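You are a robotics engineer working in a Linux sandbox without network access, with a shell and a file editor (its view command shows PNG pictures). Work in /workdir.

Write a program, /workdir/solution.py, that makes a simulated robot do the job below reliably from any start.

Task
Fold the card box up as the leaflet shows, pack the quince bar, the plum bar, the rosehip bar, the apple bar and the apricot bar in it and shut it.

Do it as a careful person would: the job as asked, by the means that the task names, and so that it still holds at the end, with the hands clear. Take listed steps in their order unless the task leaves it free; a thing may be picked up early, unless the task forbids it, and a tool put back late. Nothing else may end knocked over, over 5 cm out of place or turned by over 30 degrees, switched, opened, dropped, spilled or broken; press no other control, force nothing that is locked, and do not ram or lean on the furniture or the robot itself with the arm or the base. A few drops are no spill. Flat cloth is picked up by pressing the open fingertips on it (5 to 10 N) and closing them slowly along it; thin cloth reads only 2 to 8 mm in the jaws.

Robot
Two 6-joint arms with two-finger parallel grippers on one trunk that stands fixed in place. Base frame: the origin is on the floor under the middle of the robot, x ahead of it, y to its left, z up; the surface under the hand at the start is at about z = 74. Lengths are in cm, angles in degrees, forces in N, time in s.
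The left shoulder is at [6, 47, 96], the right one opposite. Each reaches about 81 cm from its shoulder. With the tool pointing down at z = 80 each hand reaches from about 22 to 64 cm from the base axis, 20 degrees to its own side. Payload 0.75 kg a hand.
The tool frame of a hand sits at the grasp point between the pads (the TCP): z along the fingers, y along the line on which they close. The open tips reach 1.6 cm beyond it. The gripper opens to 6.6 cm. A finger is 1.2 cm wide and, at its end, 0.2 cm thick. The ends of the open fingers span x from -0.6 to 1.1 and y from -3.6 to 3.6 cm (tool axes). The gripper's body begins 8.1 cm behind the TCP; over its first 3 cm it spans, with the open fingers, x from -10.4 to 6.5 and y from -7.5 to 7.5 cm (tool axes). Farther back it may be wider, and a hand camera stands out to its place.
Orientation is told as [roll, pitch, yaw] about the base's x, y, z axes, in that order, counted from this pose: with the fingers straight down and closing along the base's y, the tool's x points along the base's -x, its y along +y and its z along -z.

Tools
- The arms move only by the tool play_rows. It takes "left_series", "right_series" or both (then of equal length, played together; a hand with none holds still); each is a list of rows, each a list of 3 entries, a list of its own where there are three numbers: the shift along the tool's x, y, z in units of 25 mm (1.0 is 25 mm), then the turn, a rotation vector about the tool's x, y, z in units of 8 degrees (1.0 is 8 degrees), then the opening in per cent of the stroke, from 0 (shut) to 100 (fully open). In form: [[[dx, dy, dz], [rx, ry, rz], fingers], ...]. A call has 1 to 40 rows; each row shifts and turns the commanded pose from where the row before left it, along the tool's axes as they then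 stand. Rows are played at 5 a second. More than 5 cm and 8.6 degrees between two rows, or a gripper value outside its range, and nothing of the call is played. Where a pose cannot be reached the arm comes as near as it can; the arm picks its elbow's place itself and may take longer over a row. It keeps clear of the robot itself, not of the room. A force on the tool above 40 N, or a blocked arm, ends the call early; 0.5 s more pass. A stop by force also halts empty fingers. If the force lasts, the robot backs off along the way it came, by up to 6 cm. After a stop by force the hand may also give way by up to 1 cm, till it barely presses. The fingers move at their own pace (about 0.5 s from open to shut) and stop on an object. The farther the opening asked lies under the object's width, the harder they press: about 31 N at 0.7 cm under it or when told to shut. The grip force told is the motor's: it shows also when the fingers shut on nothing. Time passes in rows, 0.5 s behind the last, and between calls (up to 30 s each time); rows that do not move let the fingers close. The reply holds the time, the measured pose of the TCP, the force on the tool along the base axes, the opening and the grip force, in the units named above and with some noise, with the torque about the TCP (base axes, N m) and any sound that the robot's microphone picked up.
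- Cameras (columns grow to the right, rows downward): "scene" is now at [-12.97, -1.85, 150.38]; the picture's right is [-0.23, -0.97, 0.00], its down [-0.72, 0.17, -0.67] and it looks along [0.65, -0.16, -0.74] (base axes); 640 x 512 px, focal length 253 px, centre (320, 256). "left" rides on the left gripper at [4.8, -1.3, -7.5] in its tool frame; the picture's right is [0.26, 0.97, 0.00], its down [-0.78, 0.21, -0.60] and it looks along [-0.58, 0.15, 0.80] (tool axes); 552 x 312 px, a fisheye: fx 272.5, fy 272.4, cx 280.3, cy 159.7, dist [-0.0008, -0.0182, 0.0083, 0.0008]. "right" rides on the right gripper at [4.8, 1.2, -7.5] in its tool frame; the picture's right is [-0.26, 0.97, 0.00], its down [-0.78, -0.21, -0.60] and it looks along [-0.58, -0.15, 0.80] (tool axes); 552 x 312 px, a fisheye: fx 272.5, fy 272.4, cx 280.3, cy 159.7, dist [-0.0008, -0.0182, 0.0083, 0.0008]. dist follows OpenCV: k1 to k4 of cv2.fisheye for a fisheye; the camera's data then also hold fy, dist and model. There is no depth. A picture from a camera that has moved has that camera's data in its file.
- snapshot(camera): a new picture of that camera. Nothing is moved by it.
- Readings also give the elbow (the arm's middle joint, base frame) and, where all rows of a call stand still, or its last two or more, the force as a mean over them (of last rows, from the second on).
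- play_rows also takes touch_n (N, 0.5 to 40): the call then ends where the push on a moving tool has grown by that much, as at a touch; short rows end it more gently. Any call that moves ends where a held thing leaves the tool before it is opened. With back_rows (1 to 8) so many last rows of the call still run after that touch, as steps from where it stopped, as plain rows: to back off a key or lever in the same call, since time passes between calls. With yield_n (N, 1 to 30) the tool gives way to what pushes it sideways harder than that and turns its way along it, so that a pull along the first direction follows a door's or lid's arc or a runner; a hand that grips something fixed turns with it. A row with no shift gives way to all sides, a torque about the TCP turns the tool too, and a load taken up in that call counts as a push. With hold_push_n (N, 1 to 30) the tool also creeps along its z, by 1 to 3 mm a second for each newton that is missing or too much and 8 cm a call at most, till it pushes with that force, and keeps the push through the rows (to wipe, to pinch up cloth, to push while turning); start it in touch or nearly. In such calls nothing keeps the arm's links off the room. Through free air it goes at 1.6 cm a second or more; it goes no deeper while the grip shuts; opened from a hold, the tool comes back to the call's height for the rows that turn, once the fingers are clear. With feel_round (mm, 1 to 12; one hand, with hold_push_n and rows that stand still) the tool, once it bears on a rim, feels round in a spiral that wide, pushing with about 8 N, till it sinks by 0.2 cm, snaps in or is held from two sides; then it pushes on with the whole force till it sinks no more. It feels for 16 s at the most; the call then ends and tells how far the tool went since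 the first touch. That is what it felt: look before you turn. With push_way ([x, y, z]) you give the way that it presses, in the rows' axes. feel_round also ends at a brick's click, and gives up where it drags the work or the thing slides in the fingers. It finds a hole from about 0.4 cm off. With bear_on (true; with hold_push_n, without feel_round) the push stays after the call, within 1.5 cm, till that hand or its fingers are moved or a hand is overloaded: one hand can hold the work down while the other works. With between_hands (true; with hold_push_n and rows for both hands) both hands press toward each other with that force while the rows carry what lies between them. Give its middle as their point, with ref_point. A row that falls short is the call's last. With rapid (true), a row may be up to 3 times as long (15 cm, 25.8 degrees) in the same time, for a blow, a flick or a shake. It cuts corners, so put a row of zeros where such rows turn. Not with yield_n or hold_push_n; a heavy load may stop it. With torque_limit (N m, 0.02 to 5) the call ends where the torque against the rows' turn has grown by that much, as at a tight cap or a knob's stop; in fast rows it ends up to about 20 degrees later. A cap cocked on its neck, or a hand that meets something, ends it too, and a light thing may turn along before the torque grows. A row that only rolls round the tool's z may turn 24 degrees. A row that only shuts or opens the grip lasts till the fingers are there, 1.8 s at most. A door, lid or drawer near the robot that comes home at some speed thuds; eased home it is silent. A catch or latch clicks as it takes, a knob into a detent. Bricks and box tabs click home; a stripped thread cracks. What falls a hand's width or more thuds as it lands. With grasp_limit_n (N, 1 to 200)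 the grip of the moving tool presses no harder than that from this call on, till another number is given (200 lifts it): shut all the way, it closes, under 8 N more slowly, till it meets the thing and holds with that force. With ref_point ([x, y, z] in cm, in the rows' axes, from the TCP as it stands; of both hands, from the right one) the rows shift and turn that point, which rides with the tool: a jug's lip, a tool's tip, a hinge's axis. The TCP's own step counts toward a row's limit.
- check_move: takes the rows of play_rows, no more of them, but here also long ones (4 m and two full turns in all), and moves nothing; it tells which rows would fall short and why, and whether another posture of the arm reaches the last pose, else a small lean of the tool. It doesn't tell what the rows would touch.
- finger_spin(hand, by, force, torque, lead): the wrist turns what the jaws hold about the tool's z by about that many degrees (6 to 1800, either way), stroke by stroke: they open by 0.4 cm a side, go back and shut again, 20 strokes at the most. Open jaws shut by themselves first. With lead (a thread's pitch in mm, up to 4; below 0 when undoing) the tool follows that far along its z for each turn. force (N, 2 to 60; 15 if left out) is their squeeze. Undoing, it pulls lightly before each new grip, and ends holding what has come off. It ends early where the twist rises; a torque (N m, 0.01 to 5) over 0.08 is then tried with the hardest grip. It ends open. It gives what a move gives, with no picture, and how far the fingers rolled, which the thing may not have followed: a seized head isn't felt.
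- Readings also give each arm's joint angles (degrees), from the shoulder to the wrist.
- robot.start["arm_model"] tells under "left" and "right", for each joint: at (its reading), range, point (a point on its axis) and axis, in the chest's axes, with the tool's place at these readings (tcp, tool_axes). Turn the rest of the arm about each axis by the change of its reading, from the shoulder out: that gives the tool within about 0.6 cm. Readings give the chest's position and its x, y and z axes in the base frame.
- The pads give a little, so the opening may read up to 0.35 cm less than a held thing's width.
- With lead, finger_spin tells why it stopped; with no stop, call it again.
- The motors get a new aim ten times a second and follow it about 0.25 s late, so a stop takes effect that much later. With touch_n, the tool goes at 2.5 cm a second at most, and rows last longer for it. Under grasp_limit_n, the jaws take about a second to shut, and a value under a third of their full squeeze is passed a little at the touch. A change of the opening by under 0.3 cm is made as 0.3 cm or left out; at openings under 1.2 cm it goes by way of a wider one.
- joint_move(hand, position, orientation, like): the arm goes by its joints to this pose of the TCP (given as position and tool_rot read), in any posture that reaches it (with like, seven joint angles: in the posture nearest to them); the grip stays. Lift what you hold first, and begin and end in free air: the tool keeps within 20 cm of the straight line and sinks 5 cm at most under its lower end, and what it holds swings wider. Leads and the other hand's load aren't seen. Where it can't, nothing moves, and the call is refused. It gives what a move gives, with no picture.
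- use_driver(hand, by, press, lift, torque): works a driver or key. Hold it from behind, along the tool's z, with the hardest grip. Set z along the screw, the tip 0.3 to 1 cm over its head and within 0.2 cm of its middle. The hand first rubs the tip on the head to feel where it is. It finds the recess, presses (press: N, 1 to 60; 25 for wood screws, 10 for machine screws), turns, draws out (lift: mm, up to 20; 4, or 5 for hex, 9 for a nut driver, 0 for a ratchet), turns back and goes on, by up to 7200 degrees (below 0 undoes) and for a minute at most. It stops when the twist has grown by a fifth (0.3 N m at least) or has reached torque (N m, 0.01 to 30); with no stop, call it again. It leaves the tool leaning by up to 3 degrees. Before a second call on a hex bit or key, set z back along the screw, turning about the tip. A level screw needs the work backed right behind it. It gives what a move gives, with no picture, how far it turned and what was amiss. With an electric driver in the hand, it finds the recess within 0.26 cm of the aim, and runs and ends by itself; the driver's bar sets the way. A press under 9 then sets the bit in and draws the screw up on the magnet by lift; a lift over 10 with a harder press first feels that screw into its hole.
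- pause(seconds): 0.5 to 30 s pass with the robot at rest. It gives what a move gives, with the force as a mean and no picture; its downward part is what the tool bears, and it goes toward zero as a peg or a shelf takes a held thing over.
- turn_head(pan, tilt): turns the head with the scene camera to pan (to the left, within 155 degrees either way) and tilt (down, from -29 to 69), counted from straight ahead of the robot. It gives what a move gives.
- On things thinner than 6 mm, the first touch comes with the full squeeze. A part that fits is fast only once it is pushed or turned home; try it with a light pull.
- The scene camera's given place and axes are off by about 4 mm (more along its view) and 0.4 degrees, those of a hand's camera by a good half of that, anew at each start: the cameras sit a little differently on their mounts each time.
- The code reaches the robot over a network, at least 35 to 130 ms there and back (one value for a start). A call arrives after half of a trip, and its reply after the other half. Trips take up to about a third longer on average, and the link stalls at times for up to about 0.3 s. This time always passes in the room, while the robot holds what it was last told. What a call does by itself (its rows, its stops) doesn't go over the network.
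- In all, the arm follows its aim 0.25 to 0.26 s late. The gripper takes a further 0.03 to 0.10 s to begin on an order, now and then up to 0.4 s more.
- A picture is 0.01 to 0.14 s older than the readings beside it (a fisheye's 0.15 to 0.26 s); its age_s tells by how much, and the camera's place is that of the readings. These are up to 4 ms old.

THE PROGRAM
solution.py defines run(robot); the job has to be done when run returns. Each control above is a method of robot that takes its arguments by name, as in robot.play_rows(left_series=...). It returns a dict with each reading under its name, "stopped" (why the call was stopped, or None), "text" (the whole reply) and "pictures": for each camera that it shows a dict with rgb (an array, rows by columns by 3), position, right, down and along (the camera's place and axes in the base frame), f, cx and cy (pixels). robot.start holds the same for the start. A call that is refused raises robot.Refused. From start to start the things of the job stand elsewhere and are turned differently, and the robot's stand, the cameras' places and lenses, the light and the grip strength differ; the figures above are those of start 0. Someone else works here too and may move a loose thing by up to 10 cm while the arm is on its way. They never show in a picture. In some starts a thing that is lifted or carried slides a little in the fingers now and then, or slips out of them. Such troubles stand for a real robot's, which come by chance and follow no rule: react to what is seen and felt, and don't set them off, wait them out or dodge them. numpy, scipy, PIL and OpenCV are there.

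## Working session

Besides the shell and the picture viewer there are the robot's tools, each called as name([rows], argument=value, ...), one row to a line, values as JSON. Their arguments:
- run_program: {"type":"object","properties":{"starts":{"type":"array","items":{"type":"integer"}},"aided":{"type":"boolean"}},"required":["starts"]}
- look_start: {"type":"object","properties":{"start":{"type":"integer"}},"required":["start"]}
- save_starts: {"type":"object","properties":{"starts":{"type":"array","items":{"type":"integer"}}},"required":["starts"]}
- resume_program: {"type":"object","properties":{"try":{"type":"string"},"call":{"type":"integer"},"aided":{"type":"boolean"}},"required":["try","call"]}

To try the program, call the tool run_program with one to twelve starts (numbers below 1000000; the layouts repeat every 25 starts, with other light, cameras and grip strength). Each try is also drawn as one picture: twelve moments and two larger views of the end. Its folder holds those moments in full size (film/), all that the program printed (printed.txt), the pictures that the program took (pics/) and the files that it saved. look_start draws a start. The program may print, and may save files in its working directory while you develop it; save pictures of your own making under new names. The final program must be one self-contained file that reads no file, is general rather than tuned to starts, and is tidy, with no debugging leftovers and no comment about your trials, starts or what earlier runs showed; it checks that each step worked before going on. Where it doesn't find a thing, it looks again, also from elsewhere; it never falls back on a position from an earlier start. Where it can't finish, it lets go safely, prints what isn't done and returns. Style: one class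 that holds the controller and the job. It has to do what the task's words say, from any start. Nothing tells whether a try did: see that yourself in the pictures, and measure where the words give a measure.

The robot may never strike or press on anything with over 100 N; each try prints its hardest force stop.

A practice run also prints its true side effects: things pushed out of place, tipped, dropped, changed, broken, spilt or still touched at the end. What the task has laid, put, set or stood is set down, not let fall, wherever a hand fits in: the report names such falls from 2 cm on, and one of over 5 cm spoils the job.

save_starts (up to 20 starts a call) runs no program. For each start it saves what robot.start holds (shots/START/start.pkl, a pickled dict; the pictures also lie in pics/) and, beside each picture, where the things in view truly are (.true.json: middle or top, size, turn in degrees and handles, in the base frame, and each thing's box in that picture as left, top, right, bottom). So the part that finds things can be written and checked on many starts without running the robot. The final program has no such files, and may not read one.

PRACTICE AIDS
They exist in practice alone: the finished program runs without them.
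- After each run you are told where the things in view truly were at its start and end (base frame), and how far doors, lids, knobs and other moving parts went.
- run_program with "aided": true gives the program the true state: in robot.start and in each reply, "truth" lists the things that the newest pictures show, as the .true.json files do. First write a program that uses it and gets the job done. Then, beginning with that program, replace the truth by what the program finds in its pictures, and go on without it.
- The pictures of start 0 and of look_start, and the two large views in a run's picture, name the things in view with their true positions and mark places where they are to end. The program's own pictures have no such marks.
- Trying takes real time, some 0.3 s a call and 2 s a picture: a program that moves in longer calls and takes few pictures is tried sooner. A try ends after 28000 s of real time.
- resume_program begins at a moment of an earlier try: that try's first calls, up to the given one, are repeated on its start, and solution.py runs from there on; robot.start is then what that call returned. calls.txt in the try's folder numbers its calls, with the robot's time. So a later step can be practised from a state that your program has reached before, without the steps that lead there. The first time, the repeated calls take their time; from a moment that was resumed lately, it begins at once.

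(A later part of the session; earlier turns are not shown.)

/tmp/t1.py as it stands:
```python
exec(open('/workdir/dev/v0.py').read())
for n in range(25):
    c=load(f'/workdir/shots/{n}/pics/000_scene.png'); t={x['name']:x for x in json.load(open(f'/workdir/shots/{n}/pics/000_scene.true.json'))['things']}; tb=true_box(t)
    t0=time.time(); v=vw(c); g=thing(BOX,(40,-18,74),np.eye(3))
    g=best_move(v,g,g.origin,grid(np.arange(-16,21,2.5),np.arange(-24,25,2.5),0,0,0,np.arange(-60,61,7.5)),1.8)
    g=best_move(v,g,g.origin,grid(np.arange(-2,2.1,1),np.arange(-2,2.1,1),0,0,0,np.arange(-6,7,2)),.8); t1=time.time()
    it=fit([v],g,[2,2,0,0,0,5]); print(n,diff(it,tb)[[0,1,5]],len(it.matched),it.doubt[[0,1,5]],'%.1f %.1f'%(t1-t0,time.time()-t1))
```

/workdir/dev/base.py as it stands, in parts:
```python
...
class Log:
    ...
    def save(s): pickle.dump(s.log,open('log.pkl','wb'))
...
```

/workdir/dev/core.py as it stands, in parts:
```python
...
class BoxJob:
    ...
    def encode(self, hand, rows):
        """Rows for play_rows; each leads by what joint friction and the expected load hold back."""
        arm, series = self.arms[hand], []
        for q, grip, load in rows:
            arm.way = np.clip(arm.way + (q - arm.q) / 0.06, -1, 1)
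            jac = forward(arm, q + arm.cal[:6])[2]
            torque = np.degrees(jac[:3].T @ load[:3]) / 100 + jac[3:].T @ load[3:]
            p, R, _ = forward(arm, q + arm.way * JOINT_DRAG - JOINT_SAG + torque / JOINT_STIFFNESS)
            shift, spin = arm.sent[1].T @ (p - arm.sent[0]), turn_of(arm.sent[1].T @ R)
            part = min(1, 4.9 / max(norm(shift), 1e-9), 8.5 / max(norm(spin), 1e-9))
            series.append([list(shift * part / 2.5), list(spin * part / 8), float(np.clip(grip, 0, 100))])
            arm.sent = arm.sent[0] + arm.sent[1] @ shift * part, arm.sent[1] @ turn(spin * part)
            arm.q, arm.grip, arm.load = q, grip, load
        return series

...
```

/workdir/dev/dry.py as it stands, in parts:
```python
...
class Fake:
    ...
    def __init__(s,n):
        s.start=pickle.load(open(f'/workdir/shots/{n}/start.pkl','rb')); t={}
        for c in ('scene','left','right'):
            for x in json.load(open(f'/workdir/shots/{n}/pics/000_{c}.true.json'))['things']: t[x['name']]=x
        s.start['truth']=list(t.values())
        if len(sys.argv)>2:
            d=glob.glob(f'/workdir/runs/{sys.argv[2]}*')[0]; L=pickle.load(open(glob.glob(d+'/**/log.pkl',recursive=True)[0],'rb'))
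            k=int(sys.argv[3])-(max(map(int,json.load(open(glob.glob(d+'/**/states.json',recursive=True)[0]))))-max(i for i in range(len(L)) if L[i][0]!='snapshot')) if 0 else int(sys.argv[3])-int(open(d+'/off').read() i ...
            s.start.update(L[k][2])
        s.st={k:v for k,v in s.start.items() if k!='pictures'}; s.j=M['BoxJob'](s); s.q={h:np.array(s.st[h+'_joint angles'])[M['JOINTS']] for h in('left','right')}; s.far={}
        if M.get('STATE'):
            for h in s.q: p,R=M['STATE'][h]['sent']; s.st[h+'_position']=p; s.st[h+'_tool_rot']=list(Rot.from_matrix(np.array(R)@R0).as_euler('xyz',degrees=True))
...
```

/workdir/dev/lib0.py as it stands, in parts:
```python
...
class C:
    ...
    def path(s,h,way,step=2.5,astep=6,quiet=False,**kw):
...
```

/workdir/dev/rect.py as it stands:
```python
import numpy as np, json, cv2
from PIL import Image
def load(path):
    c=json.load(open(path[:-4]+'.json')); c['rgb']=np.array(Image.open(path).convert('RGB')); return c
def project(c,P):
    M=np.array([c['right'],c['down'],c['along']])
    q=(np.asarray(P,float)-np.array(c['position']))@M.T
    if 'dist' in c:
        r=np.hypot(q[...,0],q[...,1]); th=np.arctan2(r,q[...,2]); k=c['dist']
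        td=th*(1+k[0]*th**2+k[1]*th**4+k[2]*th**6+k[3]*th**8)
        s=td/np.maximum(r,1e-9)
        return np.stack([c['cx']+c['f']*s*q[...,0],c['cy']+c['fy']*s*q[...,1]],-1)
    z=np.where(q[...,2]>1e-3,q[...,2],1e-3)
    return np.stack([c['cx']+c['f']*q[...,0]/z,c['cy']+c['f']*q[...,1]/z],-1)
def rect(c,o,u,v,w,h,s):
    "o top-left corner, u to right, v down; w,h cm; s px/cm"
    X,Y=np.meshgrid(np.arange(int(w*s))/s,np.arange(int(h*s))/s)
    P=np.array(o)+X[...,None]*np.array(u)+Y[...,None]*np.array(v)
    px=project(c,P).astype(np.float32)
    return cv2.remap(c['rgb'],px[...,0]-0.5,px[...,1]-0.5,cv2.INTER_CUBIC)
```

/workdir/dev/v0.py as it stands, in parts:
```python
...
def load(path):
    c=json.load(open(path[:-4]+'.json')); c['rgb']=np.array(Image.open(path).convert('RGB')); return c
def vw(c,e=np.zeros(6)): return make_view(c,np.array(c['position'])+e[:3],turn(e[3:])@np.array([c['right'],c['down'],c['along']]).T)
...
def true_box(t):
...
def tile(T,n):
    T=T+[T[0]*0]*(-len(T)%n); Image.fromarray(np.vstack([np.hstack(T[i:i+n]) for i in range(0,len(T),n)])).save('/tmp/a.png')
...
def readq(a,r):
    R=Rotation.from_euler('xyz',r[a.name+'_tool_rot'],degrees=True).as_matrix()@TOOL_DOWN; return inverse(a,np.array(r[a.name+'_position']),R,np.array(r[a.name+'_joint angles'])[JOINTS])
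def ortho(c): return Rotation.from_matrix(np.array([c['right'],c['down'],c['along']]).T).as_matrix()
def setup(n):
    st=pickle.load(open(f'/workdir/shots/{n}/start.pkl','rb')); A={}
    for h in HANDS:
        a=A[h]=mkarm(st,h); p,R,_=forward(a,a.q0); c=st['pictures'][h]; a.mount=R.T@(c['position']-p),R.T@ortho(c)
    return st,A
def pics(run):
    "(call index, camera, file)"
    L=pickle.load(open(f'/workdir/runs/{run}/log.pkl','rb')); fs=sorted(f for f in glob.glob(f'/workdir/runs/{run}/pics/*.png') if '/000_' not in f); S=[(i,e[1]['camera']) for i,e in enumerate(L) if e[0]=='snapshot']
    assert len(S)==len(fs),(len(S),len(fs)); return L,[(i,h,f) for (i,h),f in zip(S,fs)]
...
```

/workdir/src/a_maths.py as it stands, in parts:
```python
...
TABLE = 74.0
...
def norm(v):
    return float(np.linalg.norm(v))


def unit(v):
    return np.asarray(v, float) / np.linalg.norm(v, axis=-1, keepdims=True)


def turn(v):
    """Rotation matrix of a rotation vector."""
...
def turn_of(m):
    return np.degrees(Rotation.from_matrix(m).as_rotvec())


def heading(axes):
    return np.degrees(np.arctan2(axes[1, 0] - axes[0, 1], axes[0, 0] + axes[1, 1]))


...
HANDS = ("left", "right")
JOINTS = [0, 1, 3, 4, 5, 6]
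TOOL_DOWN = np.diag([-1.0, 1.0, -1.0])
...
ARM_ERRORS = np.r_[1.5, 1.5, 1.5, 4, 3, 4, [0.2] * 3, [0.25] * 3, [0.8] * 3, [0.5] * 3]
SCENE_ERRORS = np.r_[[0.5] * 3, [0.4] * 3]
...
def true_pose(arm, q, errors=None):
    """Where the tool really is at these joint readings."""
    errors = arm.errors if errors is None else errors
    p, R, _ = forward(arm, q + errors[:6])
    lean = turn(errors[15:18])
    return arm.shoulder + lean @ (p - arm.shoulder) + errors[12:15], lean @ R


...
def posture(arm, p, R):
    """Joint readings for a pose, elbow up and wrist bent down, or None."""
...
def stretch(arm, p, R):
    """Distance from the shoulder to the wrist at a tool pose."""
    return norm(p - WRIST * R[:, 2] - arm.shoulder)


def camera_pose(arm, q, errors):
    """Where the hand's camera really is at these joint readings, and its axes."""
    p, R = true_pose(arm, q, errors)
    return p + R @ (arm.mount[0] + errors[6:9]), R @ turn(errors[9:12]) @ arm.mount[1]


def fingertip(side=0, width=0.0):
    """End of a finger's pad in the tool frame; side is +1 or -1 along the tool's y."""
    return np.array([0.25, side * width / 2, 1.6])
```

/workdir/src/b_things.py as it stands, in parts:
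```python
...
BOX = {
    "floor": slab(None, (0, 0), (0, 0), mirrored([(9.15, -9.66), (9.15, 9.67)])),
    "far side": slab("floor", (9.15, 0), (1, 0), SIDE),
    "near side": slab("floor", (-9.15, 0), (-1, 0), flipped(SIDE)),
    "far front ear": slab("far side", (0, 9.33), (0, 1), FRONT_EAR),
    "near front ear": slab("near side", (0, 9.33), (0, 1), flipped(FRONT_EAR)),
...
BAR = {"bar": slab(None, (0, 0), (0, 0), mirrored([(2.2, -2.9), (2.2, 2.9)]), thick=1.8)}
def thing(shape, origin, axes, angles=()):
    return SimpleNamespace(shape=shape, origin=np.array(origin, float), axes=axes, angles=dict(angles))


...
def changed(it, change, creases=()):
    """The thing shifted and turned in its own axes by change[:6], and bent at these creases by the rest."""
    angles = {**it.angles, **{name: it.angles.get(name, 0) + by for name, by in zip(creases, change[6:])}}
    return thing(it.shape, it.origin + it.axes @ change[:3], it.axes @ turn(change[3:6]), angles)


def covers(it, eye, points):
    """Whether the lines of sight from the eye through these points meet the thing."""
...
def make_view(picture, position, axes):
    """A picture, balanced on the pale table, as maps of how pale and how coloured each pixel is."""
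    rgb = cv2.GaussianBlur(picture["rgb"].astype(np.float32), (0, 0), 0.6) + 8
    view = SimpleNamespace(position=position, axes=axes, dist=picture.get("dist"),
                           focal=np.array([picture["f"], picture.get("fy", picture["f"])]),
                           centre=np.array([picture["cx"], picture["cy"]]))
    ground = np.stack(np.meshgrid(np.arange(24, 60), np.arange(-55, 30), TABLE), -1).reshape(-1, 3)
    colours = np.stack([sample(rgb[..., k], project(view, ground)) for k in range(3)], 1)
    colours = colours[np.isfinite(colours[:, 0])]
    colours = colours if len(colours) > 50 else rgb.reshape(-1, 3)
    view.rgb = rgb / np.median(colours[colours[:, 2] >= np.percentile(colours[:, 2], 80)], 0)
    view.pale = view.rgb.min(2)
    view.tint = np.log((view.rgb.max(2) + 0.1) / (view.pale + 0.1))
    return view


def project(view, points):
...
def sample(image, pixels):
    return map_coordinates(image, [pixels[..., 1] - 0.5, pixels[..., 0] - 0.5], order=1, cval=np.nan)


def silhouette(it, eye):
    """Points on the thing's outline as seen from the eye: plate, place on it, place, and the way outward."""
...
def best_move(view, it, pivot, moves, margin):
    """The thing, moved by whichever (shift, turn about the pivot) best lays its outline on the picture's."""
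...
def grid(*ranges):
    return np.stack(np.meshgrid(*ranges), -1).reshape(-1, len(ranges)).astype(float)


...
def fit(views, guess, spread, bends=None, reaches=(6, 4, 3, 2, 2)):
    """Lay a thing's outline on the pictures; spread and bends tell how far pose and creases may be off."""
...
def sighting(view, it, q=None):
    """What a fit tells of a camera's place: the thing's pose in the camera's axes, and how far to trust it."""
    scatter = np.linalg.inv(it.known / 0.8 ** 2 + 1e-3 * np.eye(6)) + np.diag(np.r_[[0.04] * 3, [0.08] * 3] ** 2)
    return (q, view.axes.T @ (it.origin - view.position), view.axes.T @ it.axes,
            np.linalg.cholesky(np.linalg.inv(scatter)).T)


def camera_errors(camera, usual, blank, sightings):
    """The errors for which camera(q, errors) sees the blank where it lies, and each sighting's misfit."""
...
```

```bash
cd /workdir; cat > /tmp/t3.py <<'E'
exec(open('/workdir/dev/v0.py').read())
st,A=setup(0); rng=np.random.default_rng(0)
BL=[]
for n in (2,4,9,17,22,23,13,10):
    t={}
    for c in ('left','right','scene'): t.update({x['name']:x for x in json.load(open(f'/workdir/shots/{n}/pics/000_{c}.true.json'))['things']})
    b=true_box(t); b.angles={}; BL.append(b)
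W={h:[] for h in HANDS}
for run in('058_start17','055_start13','057_start13','053_start13'):
    for e in pickle.load(open(f'/workdir/runs/{run}/log.pkl','rb')):
        for h in HANDS:
            if e[0]=='play_rows' and h+'_series' in e[1] and e[2][h+'_position'][2]<83: W[h].append(np.array(e[2][h+'_joint angles'])[JOINTS])
def spheres(p,R,w=6.6):
    S=np.array([(0,y*(w/2+o),z,r) for y in(-1,1) for o,z,r in((.3,.8,.7),(.7,-2,1.4),(1.2,-5,2.3))]+[(0,y,-8.7,2.3) for y in(-6,-3,0,3,6)]+[(-6,0,-11.8,3),(-9.3,0,-11.8,3),(4.5,0,-8.3,2.3),(0,0,-12,3.5),(0,0,-16,3.5),(0,0,-20,3.5)])
    return p+S[:,:3]@R.T,S[:,3]
for h in HANDS:
    a=A[h]; c=st['pictures'][h]; free=cv2.erode((c['rgb'].max(2)>85).astype(np.uint8),np.ones((9,9))); free[200:]=0 if 0 else free[200:]
    def tip(q,e): p,R=true_pose(a,q,e); return p+R@fingertip()
    G=np.vstack([np.array([(tip(q,.01*w)-tip(q,0*w))/.01 for w in np.eye(18)]).T for q in W[h][::3]]); G=G.T@G/(len(G)/3)
    C=[]
    while len(C)<260:
        p=np.round([rng.uniform(26,48),rng.uniform(-12,16) if h=='left' else rng.uniform(-42,-4),rng.uniform(84,96)]); eul=np.round([rng.uniform(-60,60)/5,rng.uniform(-60,50)/5,rng.uniform(-150,150)/5])*5
        R=Rotation.from_euler('xyz',eul,degrees=True).as_matrix()@TOOL_DOWN
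        if stretch(a,p,R)>54 or stretch(a,p,R)<28: continue
        q=posture(a,p,R)
        if q is None or not 22<q[4]<110 or abs(q[5])>150 or abs(q[3])>80 or q[1]>55: continue
        P,r=spheres(p,R)
        if (P[:,2]-r).min()<81 or (P[:,0]+r).max()>53 or (np.hypot(np.maximum(P[:,0]-18,0),np.maximum(P[:,2]-83,0))-r).min()<5: continue
        cp,ca=camera_pose(a,q,a.errors); v=SimpleNamespace(position=cp,axes=ca,dist=c['dist'],focal=np.array([c['f']]*2),centre=np.array([c['cx'],c['cy']])); D=[camera_pose(a,q,.01*w) for w in np.eye(18)]; I=[];N=[]
        for b in BL:
            n,l,pt,o=silhouette(b,cp); px=project(v,pt); ok=(np.nan_to_num(sample(free.astype(float),px))>.5)&(px[:,1]>10)&(px[:,0]>30)&(px[:,0]<520)&(pt[:,0]>19); N.append(ok.sum())
            if ok.sum()<90: I.append(np.zeros((18,18))); continue
            pt,o,l,px=pt[ok],o[ok],l[ok],px[ok]; nr=unit(project(v,pt+.02*o)-px); J=np.array([((project(v,l@x.axes.T+x.origin)-px)*nr).sum(1)/.01 for x in [changed(b,.01*w) for w in np.eye(6)]]).T
            it=thing(BOX,b.origin,b.axes); it.known=J.T@J*.7; _,off,ax,tr=sighting(v,it); K=tr@np.array([np.r_[b.axes.T@(p1+R1@off-b.origin),turn_of(b.axes.T@R1@ax)]/.01 for p1,R1 in D]).T; I.append(K.T@K)
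        if np.sum(np.array(N)>=90)>=5: C.append((p,eul,q,np.array(I),N))
    Pr=np.diag(ARM_ERRORS**-2.); val=lambda I:np.mean(np.einsum('ij,bji->b',G,np.linalg.inv(I+Pr)))**.5
    for K in(5,7,9):
        S=[]
        for it in range(3*K):
            if len(S)==K: S.pop(0)
            I=sum(C[k][3] for k in S); S.append(min(range(len(C)),key=lambda k:val(I+C[k][3]) if k not in S else 9))
        I=sum(C[k][3] for k in S); print(h,K,'rms tip',round(val(I),3),np.einsum('ij,bji->b',G,np.linalg.inv(I+Pr))**.5)
        if K==7:
            for k in sorted(S,key=lambda k:C[k][2][5]): print('   ',tuple(int(x) for x in np.r_[C[k][0],C[k][1]]),np.round(C[k][2]),min(C[k][4]))
    a0,tb,S,e,m=pickle.load(open('/tmp/cal033.pkl','rb'))[13,h]
    for K in (7,):
        d=[]
        for _ in range(6):
            e2,_m=camera_errors(lambda q,e:camera_pose(a0,q,e),ARM_ERRORS,tb,[S[i] for i in rng.permutation(len(S))[:K]]); d.append(np.sqrt((e2-e)@G@(e2-e)))
        print('  real random subsets',np.array(d))
E
time python3 /tmp/t3.py
```

```text
left 5 rms tip 0.102 [0.1  0.1  0.11 0.09 0.1  0.13 0.09 0.09]
left 7 rms tip 0.08 [0.08 0.07 0.09 0.08 0.08 0.09 0.07 0.08]
    (36, 12, 94, -5, -35, -140) [  36.   31.   75.   32.   89. -111.] 93
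    (39, -9, 86, -10, 50, 140) [  69.   47.   70.  -60.   36. -105.] 73
    (41, 14, 87, -55, -35, -30) [ 22.  31. 107.  80.  60. -82.] 155
    (27, 13, 90, -20, -30, -50) [ 48.   3. 128.  48.  29. -46.] 164
    (32, 12, 89, -30, 5, -80) [ 44.  35.  76.  21.  91. -39.] 102
    (34, -2, 93, 55, 0, -95) [ 76.  35.  81. -62.  61.  12.] 140
    (38, -7, 89, -25, 45, 45) [48. 43. 70. 57. 48. 70.] 96
left 9 rms tip 0.069 [0.06 0.07 0.08 0.07 0.07 0.08 0.06 0.06]
  real random subsets [0.1  0.12 0.06 0.16 0.06 0.16]
right 5 rms tip 0.08 [0.09 0.08 0.08 0.07 0.08 0.09 0.08 0.07]
right 7 rms tip 0.063 [0.07 0.06 0.06 0.06 0.06 0.07 0.06 0.06]
    (44, -25, 94, 60, 20, -130) [  54.   18.  112.  -72.   67. -123.] 96
    (30, -11, 94, 40, 30, -130) [  76.   16.  106.  -55.   66. -115.] 122
    (43, -41, 85, 30, -30, 65) [ -8.  29. 101.  35.  78. -98.] 120
    (30, -38, 93, 20, 0, -5) [  5. -16. 136.  23.  59.  -1.] 112
    (32, -19, 89, -45, 25, 20) [ 58.  40.  76. -23. 109.  29.] 118
    (44, -42, 96, -45, 35, -140) [-15.  20.  98.  48.  91.  98.] 91
    (36, -9, 93, -30, 15, -90) [ 40.  37.  65.  30.  93. 123.] 81
right 9 rms tip 0.054 [0.06 0.05 0.05 0.05 0.05 0.06 0.05 0.05]
  real random subsets [0.16 0.19 0.14 0.15 0.14 0.26]
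real	1m59.881s
user	1m58.263s
sys	0m0.116s
```

```bash
cd /workdir
cat > /tmp/t4.py <<'E'
exec(open('/workdir/dev/v0.py').read())
D={}; T=[]
for n in range(25):
    row=[]
    for cam in('scene','left'):
        c=load(f'/workdir/shots/{n}/pics/000_{cam}.png'); v=vw(c); t={x['name']:x for x in json.load(open(f'/workdir/shots/{n}/pics/000_{cam}.true.json'))['things']}
        for k in ('quince bar','apricot bar','rosehip bar','plum bar','apple bar','card box'):
            if k not in t:
                if cam=='scene': row.append(np.zeros((66,66,3),np.uint8))
                continue
            l,tp,r,b=map(int,t[k]['box']); 
            if cam=='scene':
                x,y=(l+r)//2,(tp+b)//2; row.append(cv2.resize(c['rgb'][y-16:y+17,x-16:x+17],None,fx=2,fy=2,interpolation=0))
            else: continue
            R=v.rgb[tp:b+1,l:r+1].reshape(-1,3); ti=v.tint[tp:b+1,l:r+1].ravel(); s=ti>=np.percentile(ti,75 if 'bar' in k else 20); m=np.median(R[s],0)
            D.setdefault(k,[]).append(np.r_[m,np.median(ti[s]),cv2.cvtColor(m[None,None].astype(np.float32),cv2.COLOR_RGB2HSV)[0,0,0]])
    T.append(np.vstack(row))
for k,d in D.items():
    d=np.array(d); d[:,4]=(d[:,4]+60)%360-60; print(k,len(d)); print('  hue',np.sort(np.round(d[:,4]).astype(int))); print('  tint',np.sort(d[:,3])); print('  max',np.sort(d[:,:3].max(1)))
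Image.fromarray(np.hstack(T)).save('/tmp/a.png')
E
python3 /tmp/t4.py
```

```text
Traceback (most recent call last):
  File "/tmp/t4.py", line 11, in <module>
    l,tp,r,b=map(int,t[k]['box']);
                     ~~~~^^^^^^^
KeyError: 'box'
```

View /tmp/a.png

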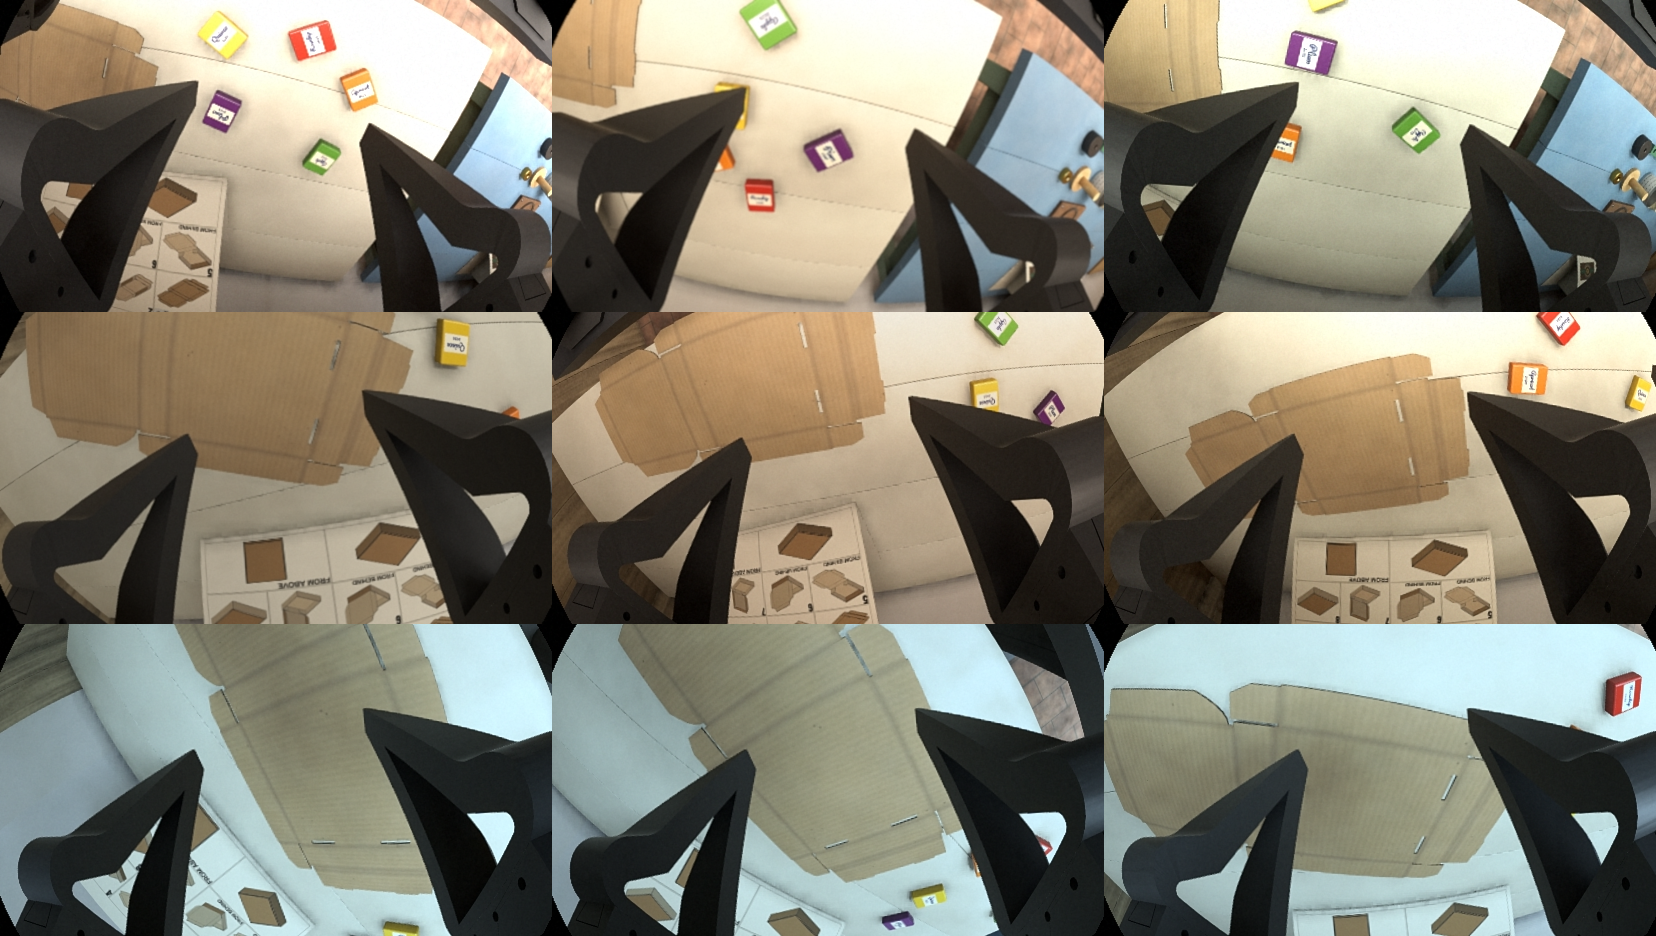

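```bash
cd /workdir; sed -i "s/for cam in('scene','left'):/for cam in('scene',):/" /tmp/t4.py; python3 /tmp/t4.py
```

```text
Traceback (most recent call last):
  File "/tmp/t4.py", line 11, in <module>
    l,tp,r,b=map(int,t[k]['box']);
                     ~~~~^^^^^^^
KeyError: 'box'
```

View /tmp/a.png

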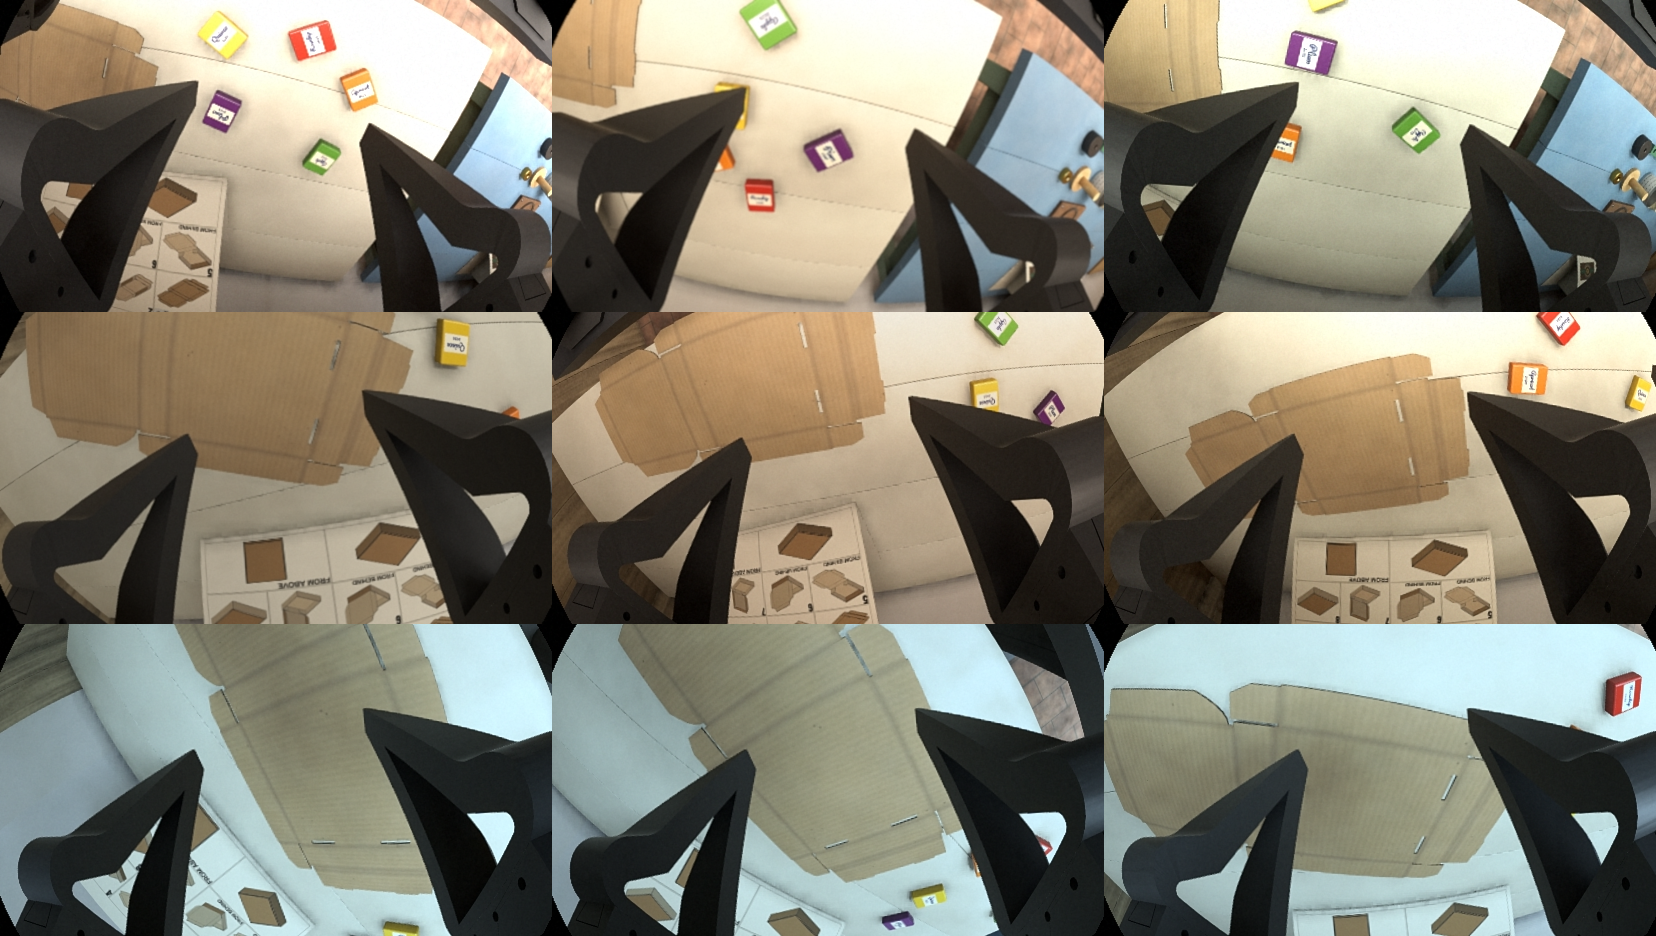

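```bash
cd /workdir; python3 - <<'E'
s=open('/tmp/t4.py').read()
s=s.replace("l,tp,r,b=map(int,t[k]['box']); ","x,y=project(v,np.array(t[k]['centre'])).astype(int); l,tp,r,b=x-8,y-8,x+8,y+8")
open('/tmp/t4.py','w').write(s)
E
python3 /tmp/t4.py && echo drawn
```

```text
quince bar 25
  hue [47 47 48 48 48 48 48 49 49 49 49 49 50 51 51 52 52 53 54 55 55 55 56 57 60]
  tint [0.18 0.48 0.61 0.61 0.63 0.65 0.69 0.69 0.71 0.73 0.74 0.76 0.77 0.78 0.78 0.78 0.81 0.81 0.82 0.82 0.84 0.88 0.88 0.91 0.93]
  max [0.92 0.94 0.96 0.97 0.98 0.99 0.99 0.99 0.99 0.99 0.99 1.   1.   1.02 1.02 1.03 1.04 1.04 1.05 1.06 1.08 1.09 1.09 1.13 1.14]
apricot bar 25
  hue [23 24 25 25 25 25 26 26 26 26 27 27 27 27 28 28 28 28 30 30 30 30 31 33 33]
  tint [0.45 0.67 0.68 0.71 0.72 0.77 0.78 0.79 0.79 0.82 0.84 0.86 0.87 0.89 0.9  0.91 0.92 0.92 0.93 0.93 0.96 0.96 0.99 1.   1.  ]
  max [0.79 0.79 0.84 0.85 0.88 0.9  0.9  0.9  0.93 0.93 0.95 0.95 0.95 0.95 0.95 0.95 0.97 0.97 0.97 0.98 0.98 0.99 0.99 1.02 1.07]
rosehip bar 25
  hue [ 3  3  3  3  4  4  4  4  4  4  4  4  5  5  5  5  5  6  6  6  6  8  8  8 10]
  tint [0.68 0.76 0.76 0.78 0.79 0.79 0.82 0.83 0.84 0.84 0.87 0.88 0.88 0.91 0.93 0.95 0.97 0.98 0.99 1.   1.   1.06 1.07 1.09 1.1 ]
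  max [0.66 0.68 0.73 0.74 0.75 0.79 0.79 0.79 0.8  0.81 0.81 0.81 0.82 0.82 0.82 0.83 0.84 0.86 0.87 0.88 0.88 0.89 0.92 0.94 0.96]
plum bar 25
  hue [-55 -44 -42  39 282 282 282 283 283 283 284 284 285 286 286 286 287 287 287 288 288 289 291 295 295]
  tint [0.18 0.37 0.37 0.37 0.38 0.42 0.42 0.43 0.44 0.45 0.47 0.47 0.47 0.48 0.48 0.51 0.51 0.52 0.52 0.53 0.57 0.57 0.58 0.59 0.62]
  max [0.2  0.43 0.48 0.51 0.52 0.53 0.53 0.53 0.54 0.54 0.54 0.55 0.55 0.55 0.55 0.56 0.57 0.57 0.58 0.59 0.6  0.6  0.6  0.6  0.61]
apple bar 25
  hue [ 83  84  85  89  91  92  94  95  95  96  96  97  97  98  98  99  99 100 100 100 100 101 101 101 102]
  tint [0.45 0.45 0.49 0.49 0.5  0.5  0.51 0.52 0.52 0.52 0.53 0.54 0.54 0.54 0.54 0.55 0.55 0.56 0.59 0.59 0.6  0.63 0.66 0.66 0.67]
  max [0.61 0.61 0.62 0.64 0.64 0.65 0.66 0.66 0.68 0.69 0.69 0.71 0.71 0.72 0.72 0.73 0.76 0.76 0.76 0.76 0.77 0.78 0.79 0.8  0.93]
card box 25
  hue [31 31 31 31 32 32 32 32 32 32 33 33 33 33 33 33 33 33 33 33 33 34 34 34 36]
  tint [0.28 0.29 0.29 0.3  0.3  0.3  0.3  0.3  0.3  0.3  0.3  0.3  0.3  0.31 0.31 0.31 0.31 0.31 0.33 0.34 0.37 0.41 0.45 0.47 0.49]
  max [0.65 0.66 0.71 0.72 0.73 0.74 0.75 0.77 0.77 0.77 0.78 0.78 0.78 0.79 0.79 0.8  0.8  0.81 0.81 0.82 0.84 0.85 0.86 0.86 0.96]
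drawn
```

View /tmp/a.png

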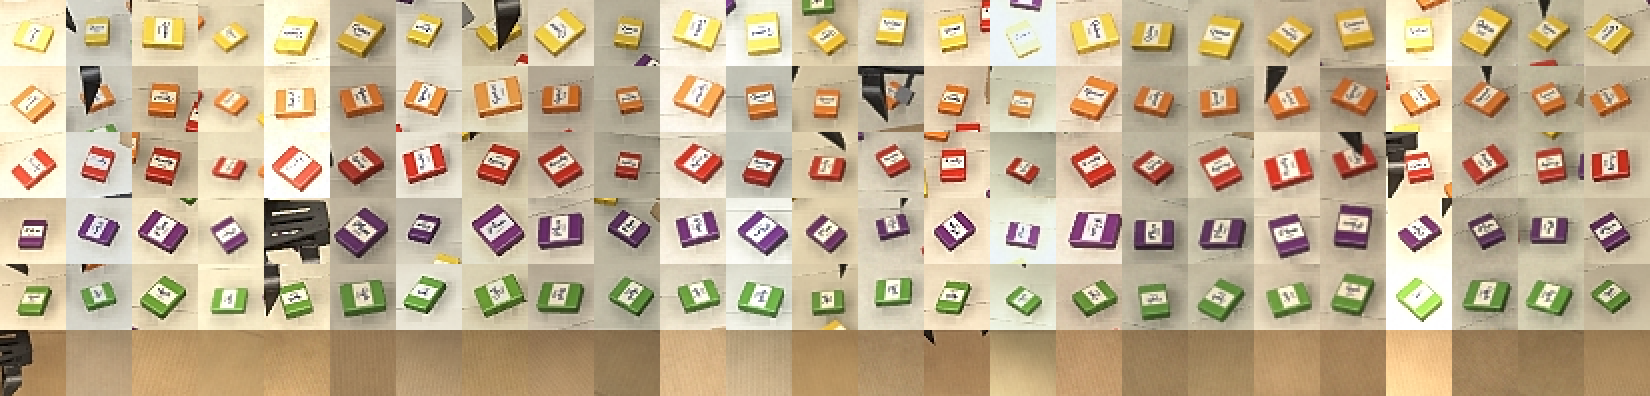

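```bash
cd /workdir; python3 - <<'E'
import sys; sys.path.insert(0,'dev')
from rect import *
T=[]
for n in (2,10,19,20,12,11):
    c=load(f'shots/{n}/pics/000_scene.png'); im=rect(c,(110,25,74),(0,-1,0),(-1,0,0),90,72,6)
    for x in range(50,111,10): cv2.line(im,(0,(110-x)*6),(30,(110-x)*6),(255,0,0),1); cv2.putText(im,str(x),(32,(110-x)*6+4),0,.4,(255,0,0),1)
    for y in range(-60,21,20): cv2.putText(im,'|%d'%y,((25-y)*6,425),0,.4,(255,0,0),1)
    cv2.putText(im,str(n),(500,14),0,.5,(0,255,0),1); T.append(im)
Image.fromarray(np.vstack([np.hstack(T[i*3:i*3+3]) for i in range(2)])).save('/tmp/a.png')
E
```

```text
(no output)
```

View /tmp/a.png

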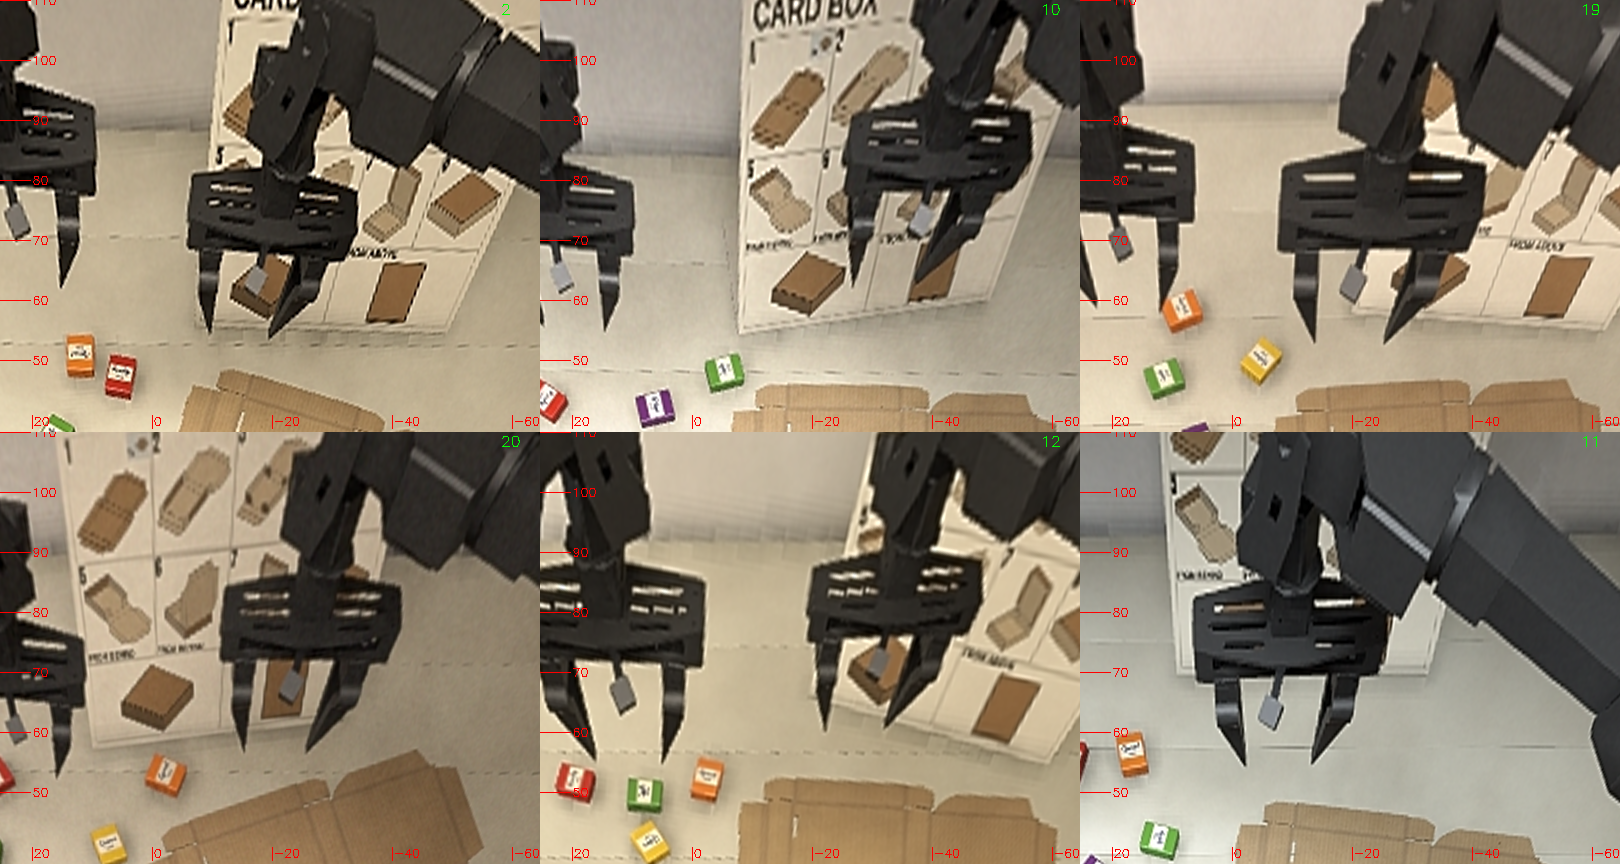

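```bash
cd /workdir
cat >> src/b_things.py <<'E'
CELL = 0.4
PLAN = np.stack(np.meshgrid(np.arange(20, 74, CELL), np.arange(-30, 50, CELL), TABLE, indexing="ij"), -1)[:, :, 0]
# hue, how far it may be off, least tint, least brightness
WRAPPERS = {"quince": (55, 13, 0.25, 0.55), "plum": (290, 32, 0.2, 0.2), "rosehip": (1, 14, 0.45, 0.4),
            "apple": (100, 27, 0.28, 0.3), "apricot": (28, 11, 0.55, 0.6)}


def wrapper(view, name):
    """A map of the pixels that have this bar's colour."""
    hue, off, tint, bright = WRAPPERS[name]
    hsv = cv2.cvtColor(view.rgb.astype(np.float32), cv2.COLOR_RGB2HSV)
    return ((np.abs((hsv[..., 0] - hue + 180) % 360 - 180) < off) & (view.tint > tint) & (hsv[..., 2] > bright)) * 1.0


def find_bar(view, name, box):
    """The bar of this colour, lying on the table beside the box, or None."""
    points = PLAN + 1.3 * Z
    shown = np.nan_to_num(sample(wrapper(view, name), project(view, points)))
    shown[shown > 0] *= ~covers(box, view.position, points[shown > 0])
    blobs = cv2.GaussianBlur(shown, (0, 0), 2.2 / CELL) - cv2.GaussianBlur(shown, (0, 0), 5 / CELL)
    best, most = None, 0.35
    for _ in range(3):
        peak = np.unravel_index(blobs.argmax(), blobs.shape)
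        if blobs[peak] < 0.04:
            break
        near = np.linalg.norm(PLAN - PLAN[peak], axis=2) < 5.5
        middle = np.average(PLAN[near], 0, shown[near] + 1e-9)
        blobs[near] = 0
        for yaw in (0, 45, 90, 135):
            moves = grid(np.arange(-1.5, 1.6, 0.5), np.arange(-1.5, 1.6, 0.5), 0, 0, 0, (-18, -9, 0, 9, 18))
            guess = best_move(view, thing(BAR, middle, turn(Z * yaw)), middle, moves, 0.5)
            bar = fit([view], guess, (1, 1, 0, 0, 0, 15), reaches=(4, 3, 2))
            share = len(bar.matched) / len(silhouette(bar, view.position)[0])
            if share > most:
                best, most = bar, share
    return best


def bare_table(view):
    """For each cell of the plan, how far it is to the next thing or table edge."""
    pixels = project(view, PLAN)
    bare = (sample(view.pale, pixels) > 0.4) & (sample(view.tint, pixels) < 0.17)
    return cv2.distanceTransform(cv2.medianBlur(bare.astype(np.uint8), 5), cv2.DIST_L2, 5) * CELL


E
cat > /tmp/t5.py <<'E'
exec(open('/workdir/dev/v0.py').read())
T=[]; E=[]
for n in range(25):
    c=load(f'/workdir/shots/{n}/pics/000_scene.png'); t={x['name']:x for x in json.load(open(f'/workdir/shots/{n}/pics/000_scene.true.json'))['things']}; tb=true_box(t); tb.angles={}
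    v=vw(c); g=best_move(v,tb,tb.origin,grid(np.arange(-2,2.1,.5),np.arange(-2,2.1,.5),0,0,0,0),.8); it=fit([v],g,[5,5,5,15,15,15]); p0,R0=v.position,v.axes
    e,m=camera_errors(lambda q,e:(p0+e[:3],turn(e[3:])@R0),SCENE_ERRORS,tb,[sighting(v,it)]); v=vw(c,e); o=''; t0=time.time()
    for k in WRAPPERS:
        b=find_bar(v,k,tb); x=t[k+' bar']
        if b is None: o+=' %s:None'%k; continue
        d=b.origin[:2]-x['centre'][:2]; a=(heading(b.axes)-x['yaw']+90)%180-90; E.append([*d,a])
        if norm(d)>.45 or abs(a)>6: o+=' %s:%s %d %.2f'%(k,d,a,len(b.matched)/len(silhouette(b,v.position)[0]))
    if o: print(n,e,o,'%.1f'%(time.time()-t0))
    D=bare_table(v); im=np.stack([np.nan_to_num(sample(c['rgb'][...,k].astype(float),project(v,PLAN))) for k in range(3)],-1); im[D==0]*=.6; im[D>4.6,1]*=.6; T.append(cv2.resize(im[::-1,::-1].astype(np.uint8),None,fx=1.5,fy=1.5))
E=np.array(E); print(np.median(E,0),np.percentile(abs(E),[50,90],axis=0)); tile(T,5)
E
python3 /tmp/t5.py && echo drawn
```

```text
4 [ 0.34  0.04  0.15 -0.19 -0.09 -0.08]  plum:None 0.3
12 [-0.13  0.28  0.98 -0.27 -0.15  0.11]  plum:[-0.03 -0.26] 6 0.83 0.3
13 [-0.05  0.06 -0.11 -0.03  0.43  0.15]  apricot:[-0.22  0.17] -9 0.36 0.3
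23 [ 0.17 -0.02  0.28  0.01  0.2  -0.21]  quince:[-0.03 -0.02] 10 0.76 0.3
[ 0.14 -0.13  0.07] [[0.14 0.13 0.88]
 [0.25 0.26 3.11]]
drawn
```

View /tmp/a.png

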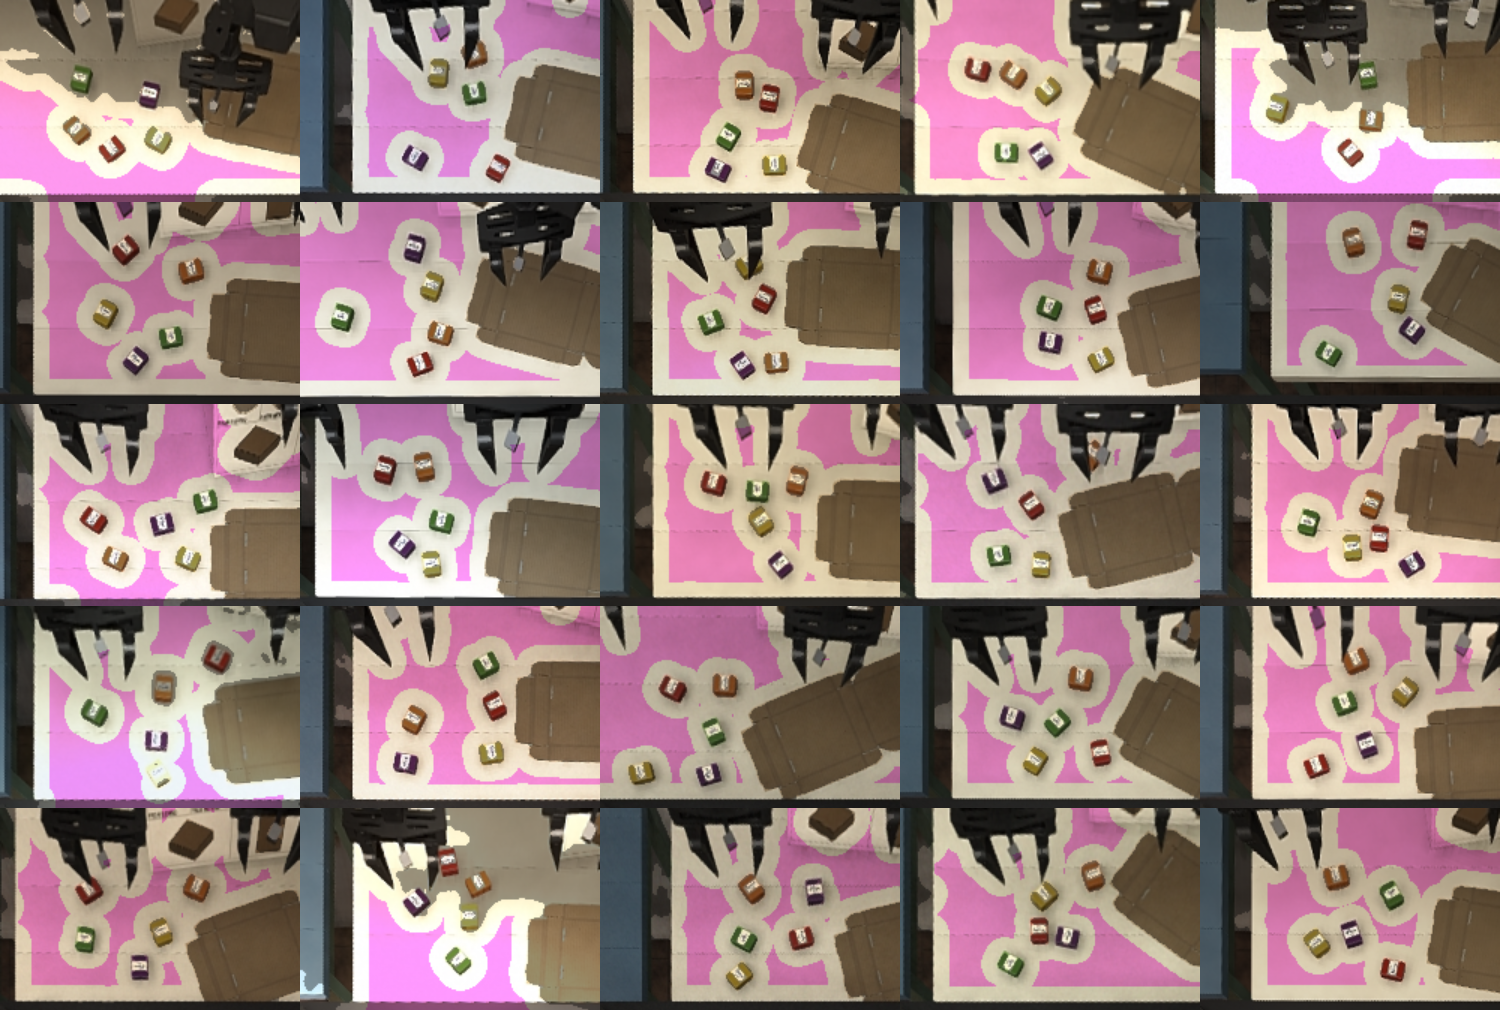

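```bash
cd /workdir; python3 - <<'E'
s=open('src/b_things.py').read()
a=s.index("    colours = colours[np.isfinite(colours[:, 0])]"); b=s.index("    view.pale = view.rgb.min(2)")
s=s[:a]+'''    colours = colours[np.isfinite(colours[:, 0])]
    colours = colours if len(colours) > 50 else rgb.reshape(-1, 3)
    table = colours[colours[:, 2] >= 0.75 * np.percentile(colours[:, 2], 90)]
    dim = table[table.max(1) <= max(255, np.percentile(table.max(1), 5))]
    white = np.median(dim / dim[:, 2:], 0) * np.median(table[:, 2])
    view.rgb = np.where(rgb > 258, (rgb / white).max(2, keepdims=True), rgb / white)
'''+s[b:]
open('src/b_things.py','w').write(s)
E
python3 /tmp/t5.py && python3 /tmp/t1.py | awk '{printf "%s ", $0; if(NR%3==0) print ""}' | sed -E 's/\[0\.0[0-9 .]*\] 0\.[0-9] 0\.[0-9]//g'
```

```text
4 [ 0.57  0.12  0.25 -0.18  0.01 -0.19]  plum:None 0.3
15 [ 0.43  0.26  0.38 -0.38 -0.42  0.16]  quince:None 0.2
23 [ 0.17 -0.02  0.28  0.01  0.2  -0.21]  quince:[-0.03 -0.03] 10 0.79 0.3
[ 0.14 -0.12 -0.03] [[0.14 0.12 0.98]
 [0.27 0.26 2.86]]
0 [-0.94  0.15 -0.17] 236  1 [0.09 0.42 0.08] 312  2 [-0.42  0.37 -0.23] 197  
3 [-0.84 -0.08 -0.22] 245  4 [-0.72  0.43  0.11] 312  5 [-0.3   0.06  0.23] 358  
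6 [0.21 0.84 0.2 ] 291  7 [ 0.12 -0.34  0.22] 364  8 [-0.13  0.32 -0.13] 326  
9 [ 0.41 -0.03  0.37] 261  10 [-0.01 -0.56 -0.61] 219  11 [-0.33 -0.12  0.25] 195  
12 [-0.92  0.03 -0.35] 299  13 [ 0.79 -0.55 -0.22] 313  14 [-0.16  0.65  0.21] 310  
15 [-1.84  1.31  0.1 ] 206  16 [-0.17 -0.56 -0.  ] 325  17 [-0.65  0.54  0.05] 301  
18 [-0.61  0.07  0.36] 229  19 [-0.74 -0.3   0.06] 247  20 [ 0.3  -0.07 -0.27] 282  
21 [-0.42  0.3   0.04] 197  22 [-0.26 -0.13 -0.24] 287  23 [-0.04  0.31  0.12] 312  
24 [0.36 0.92 0.69] 319  
```

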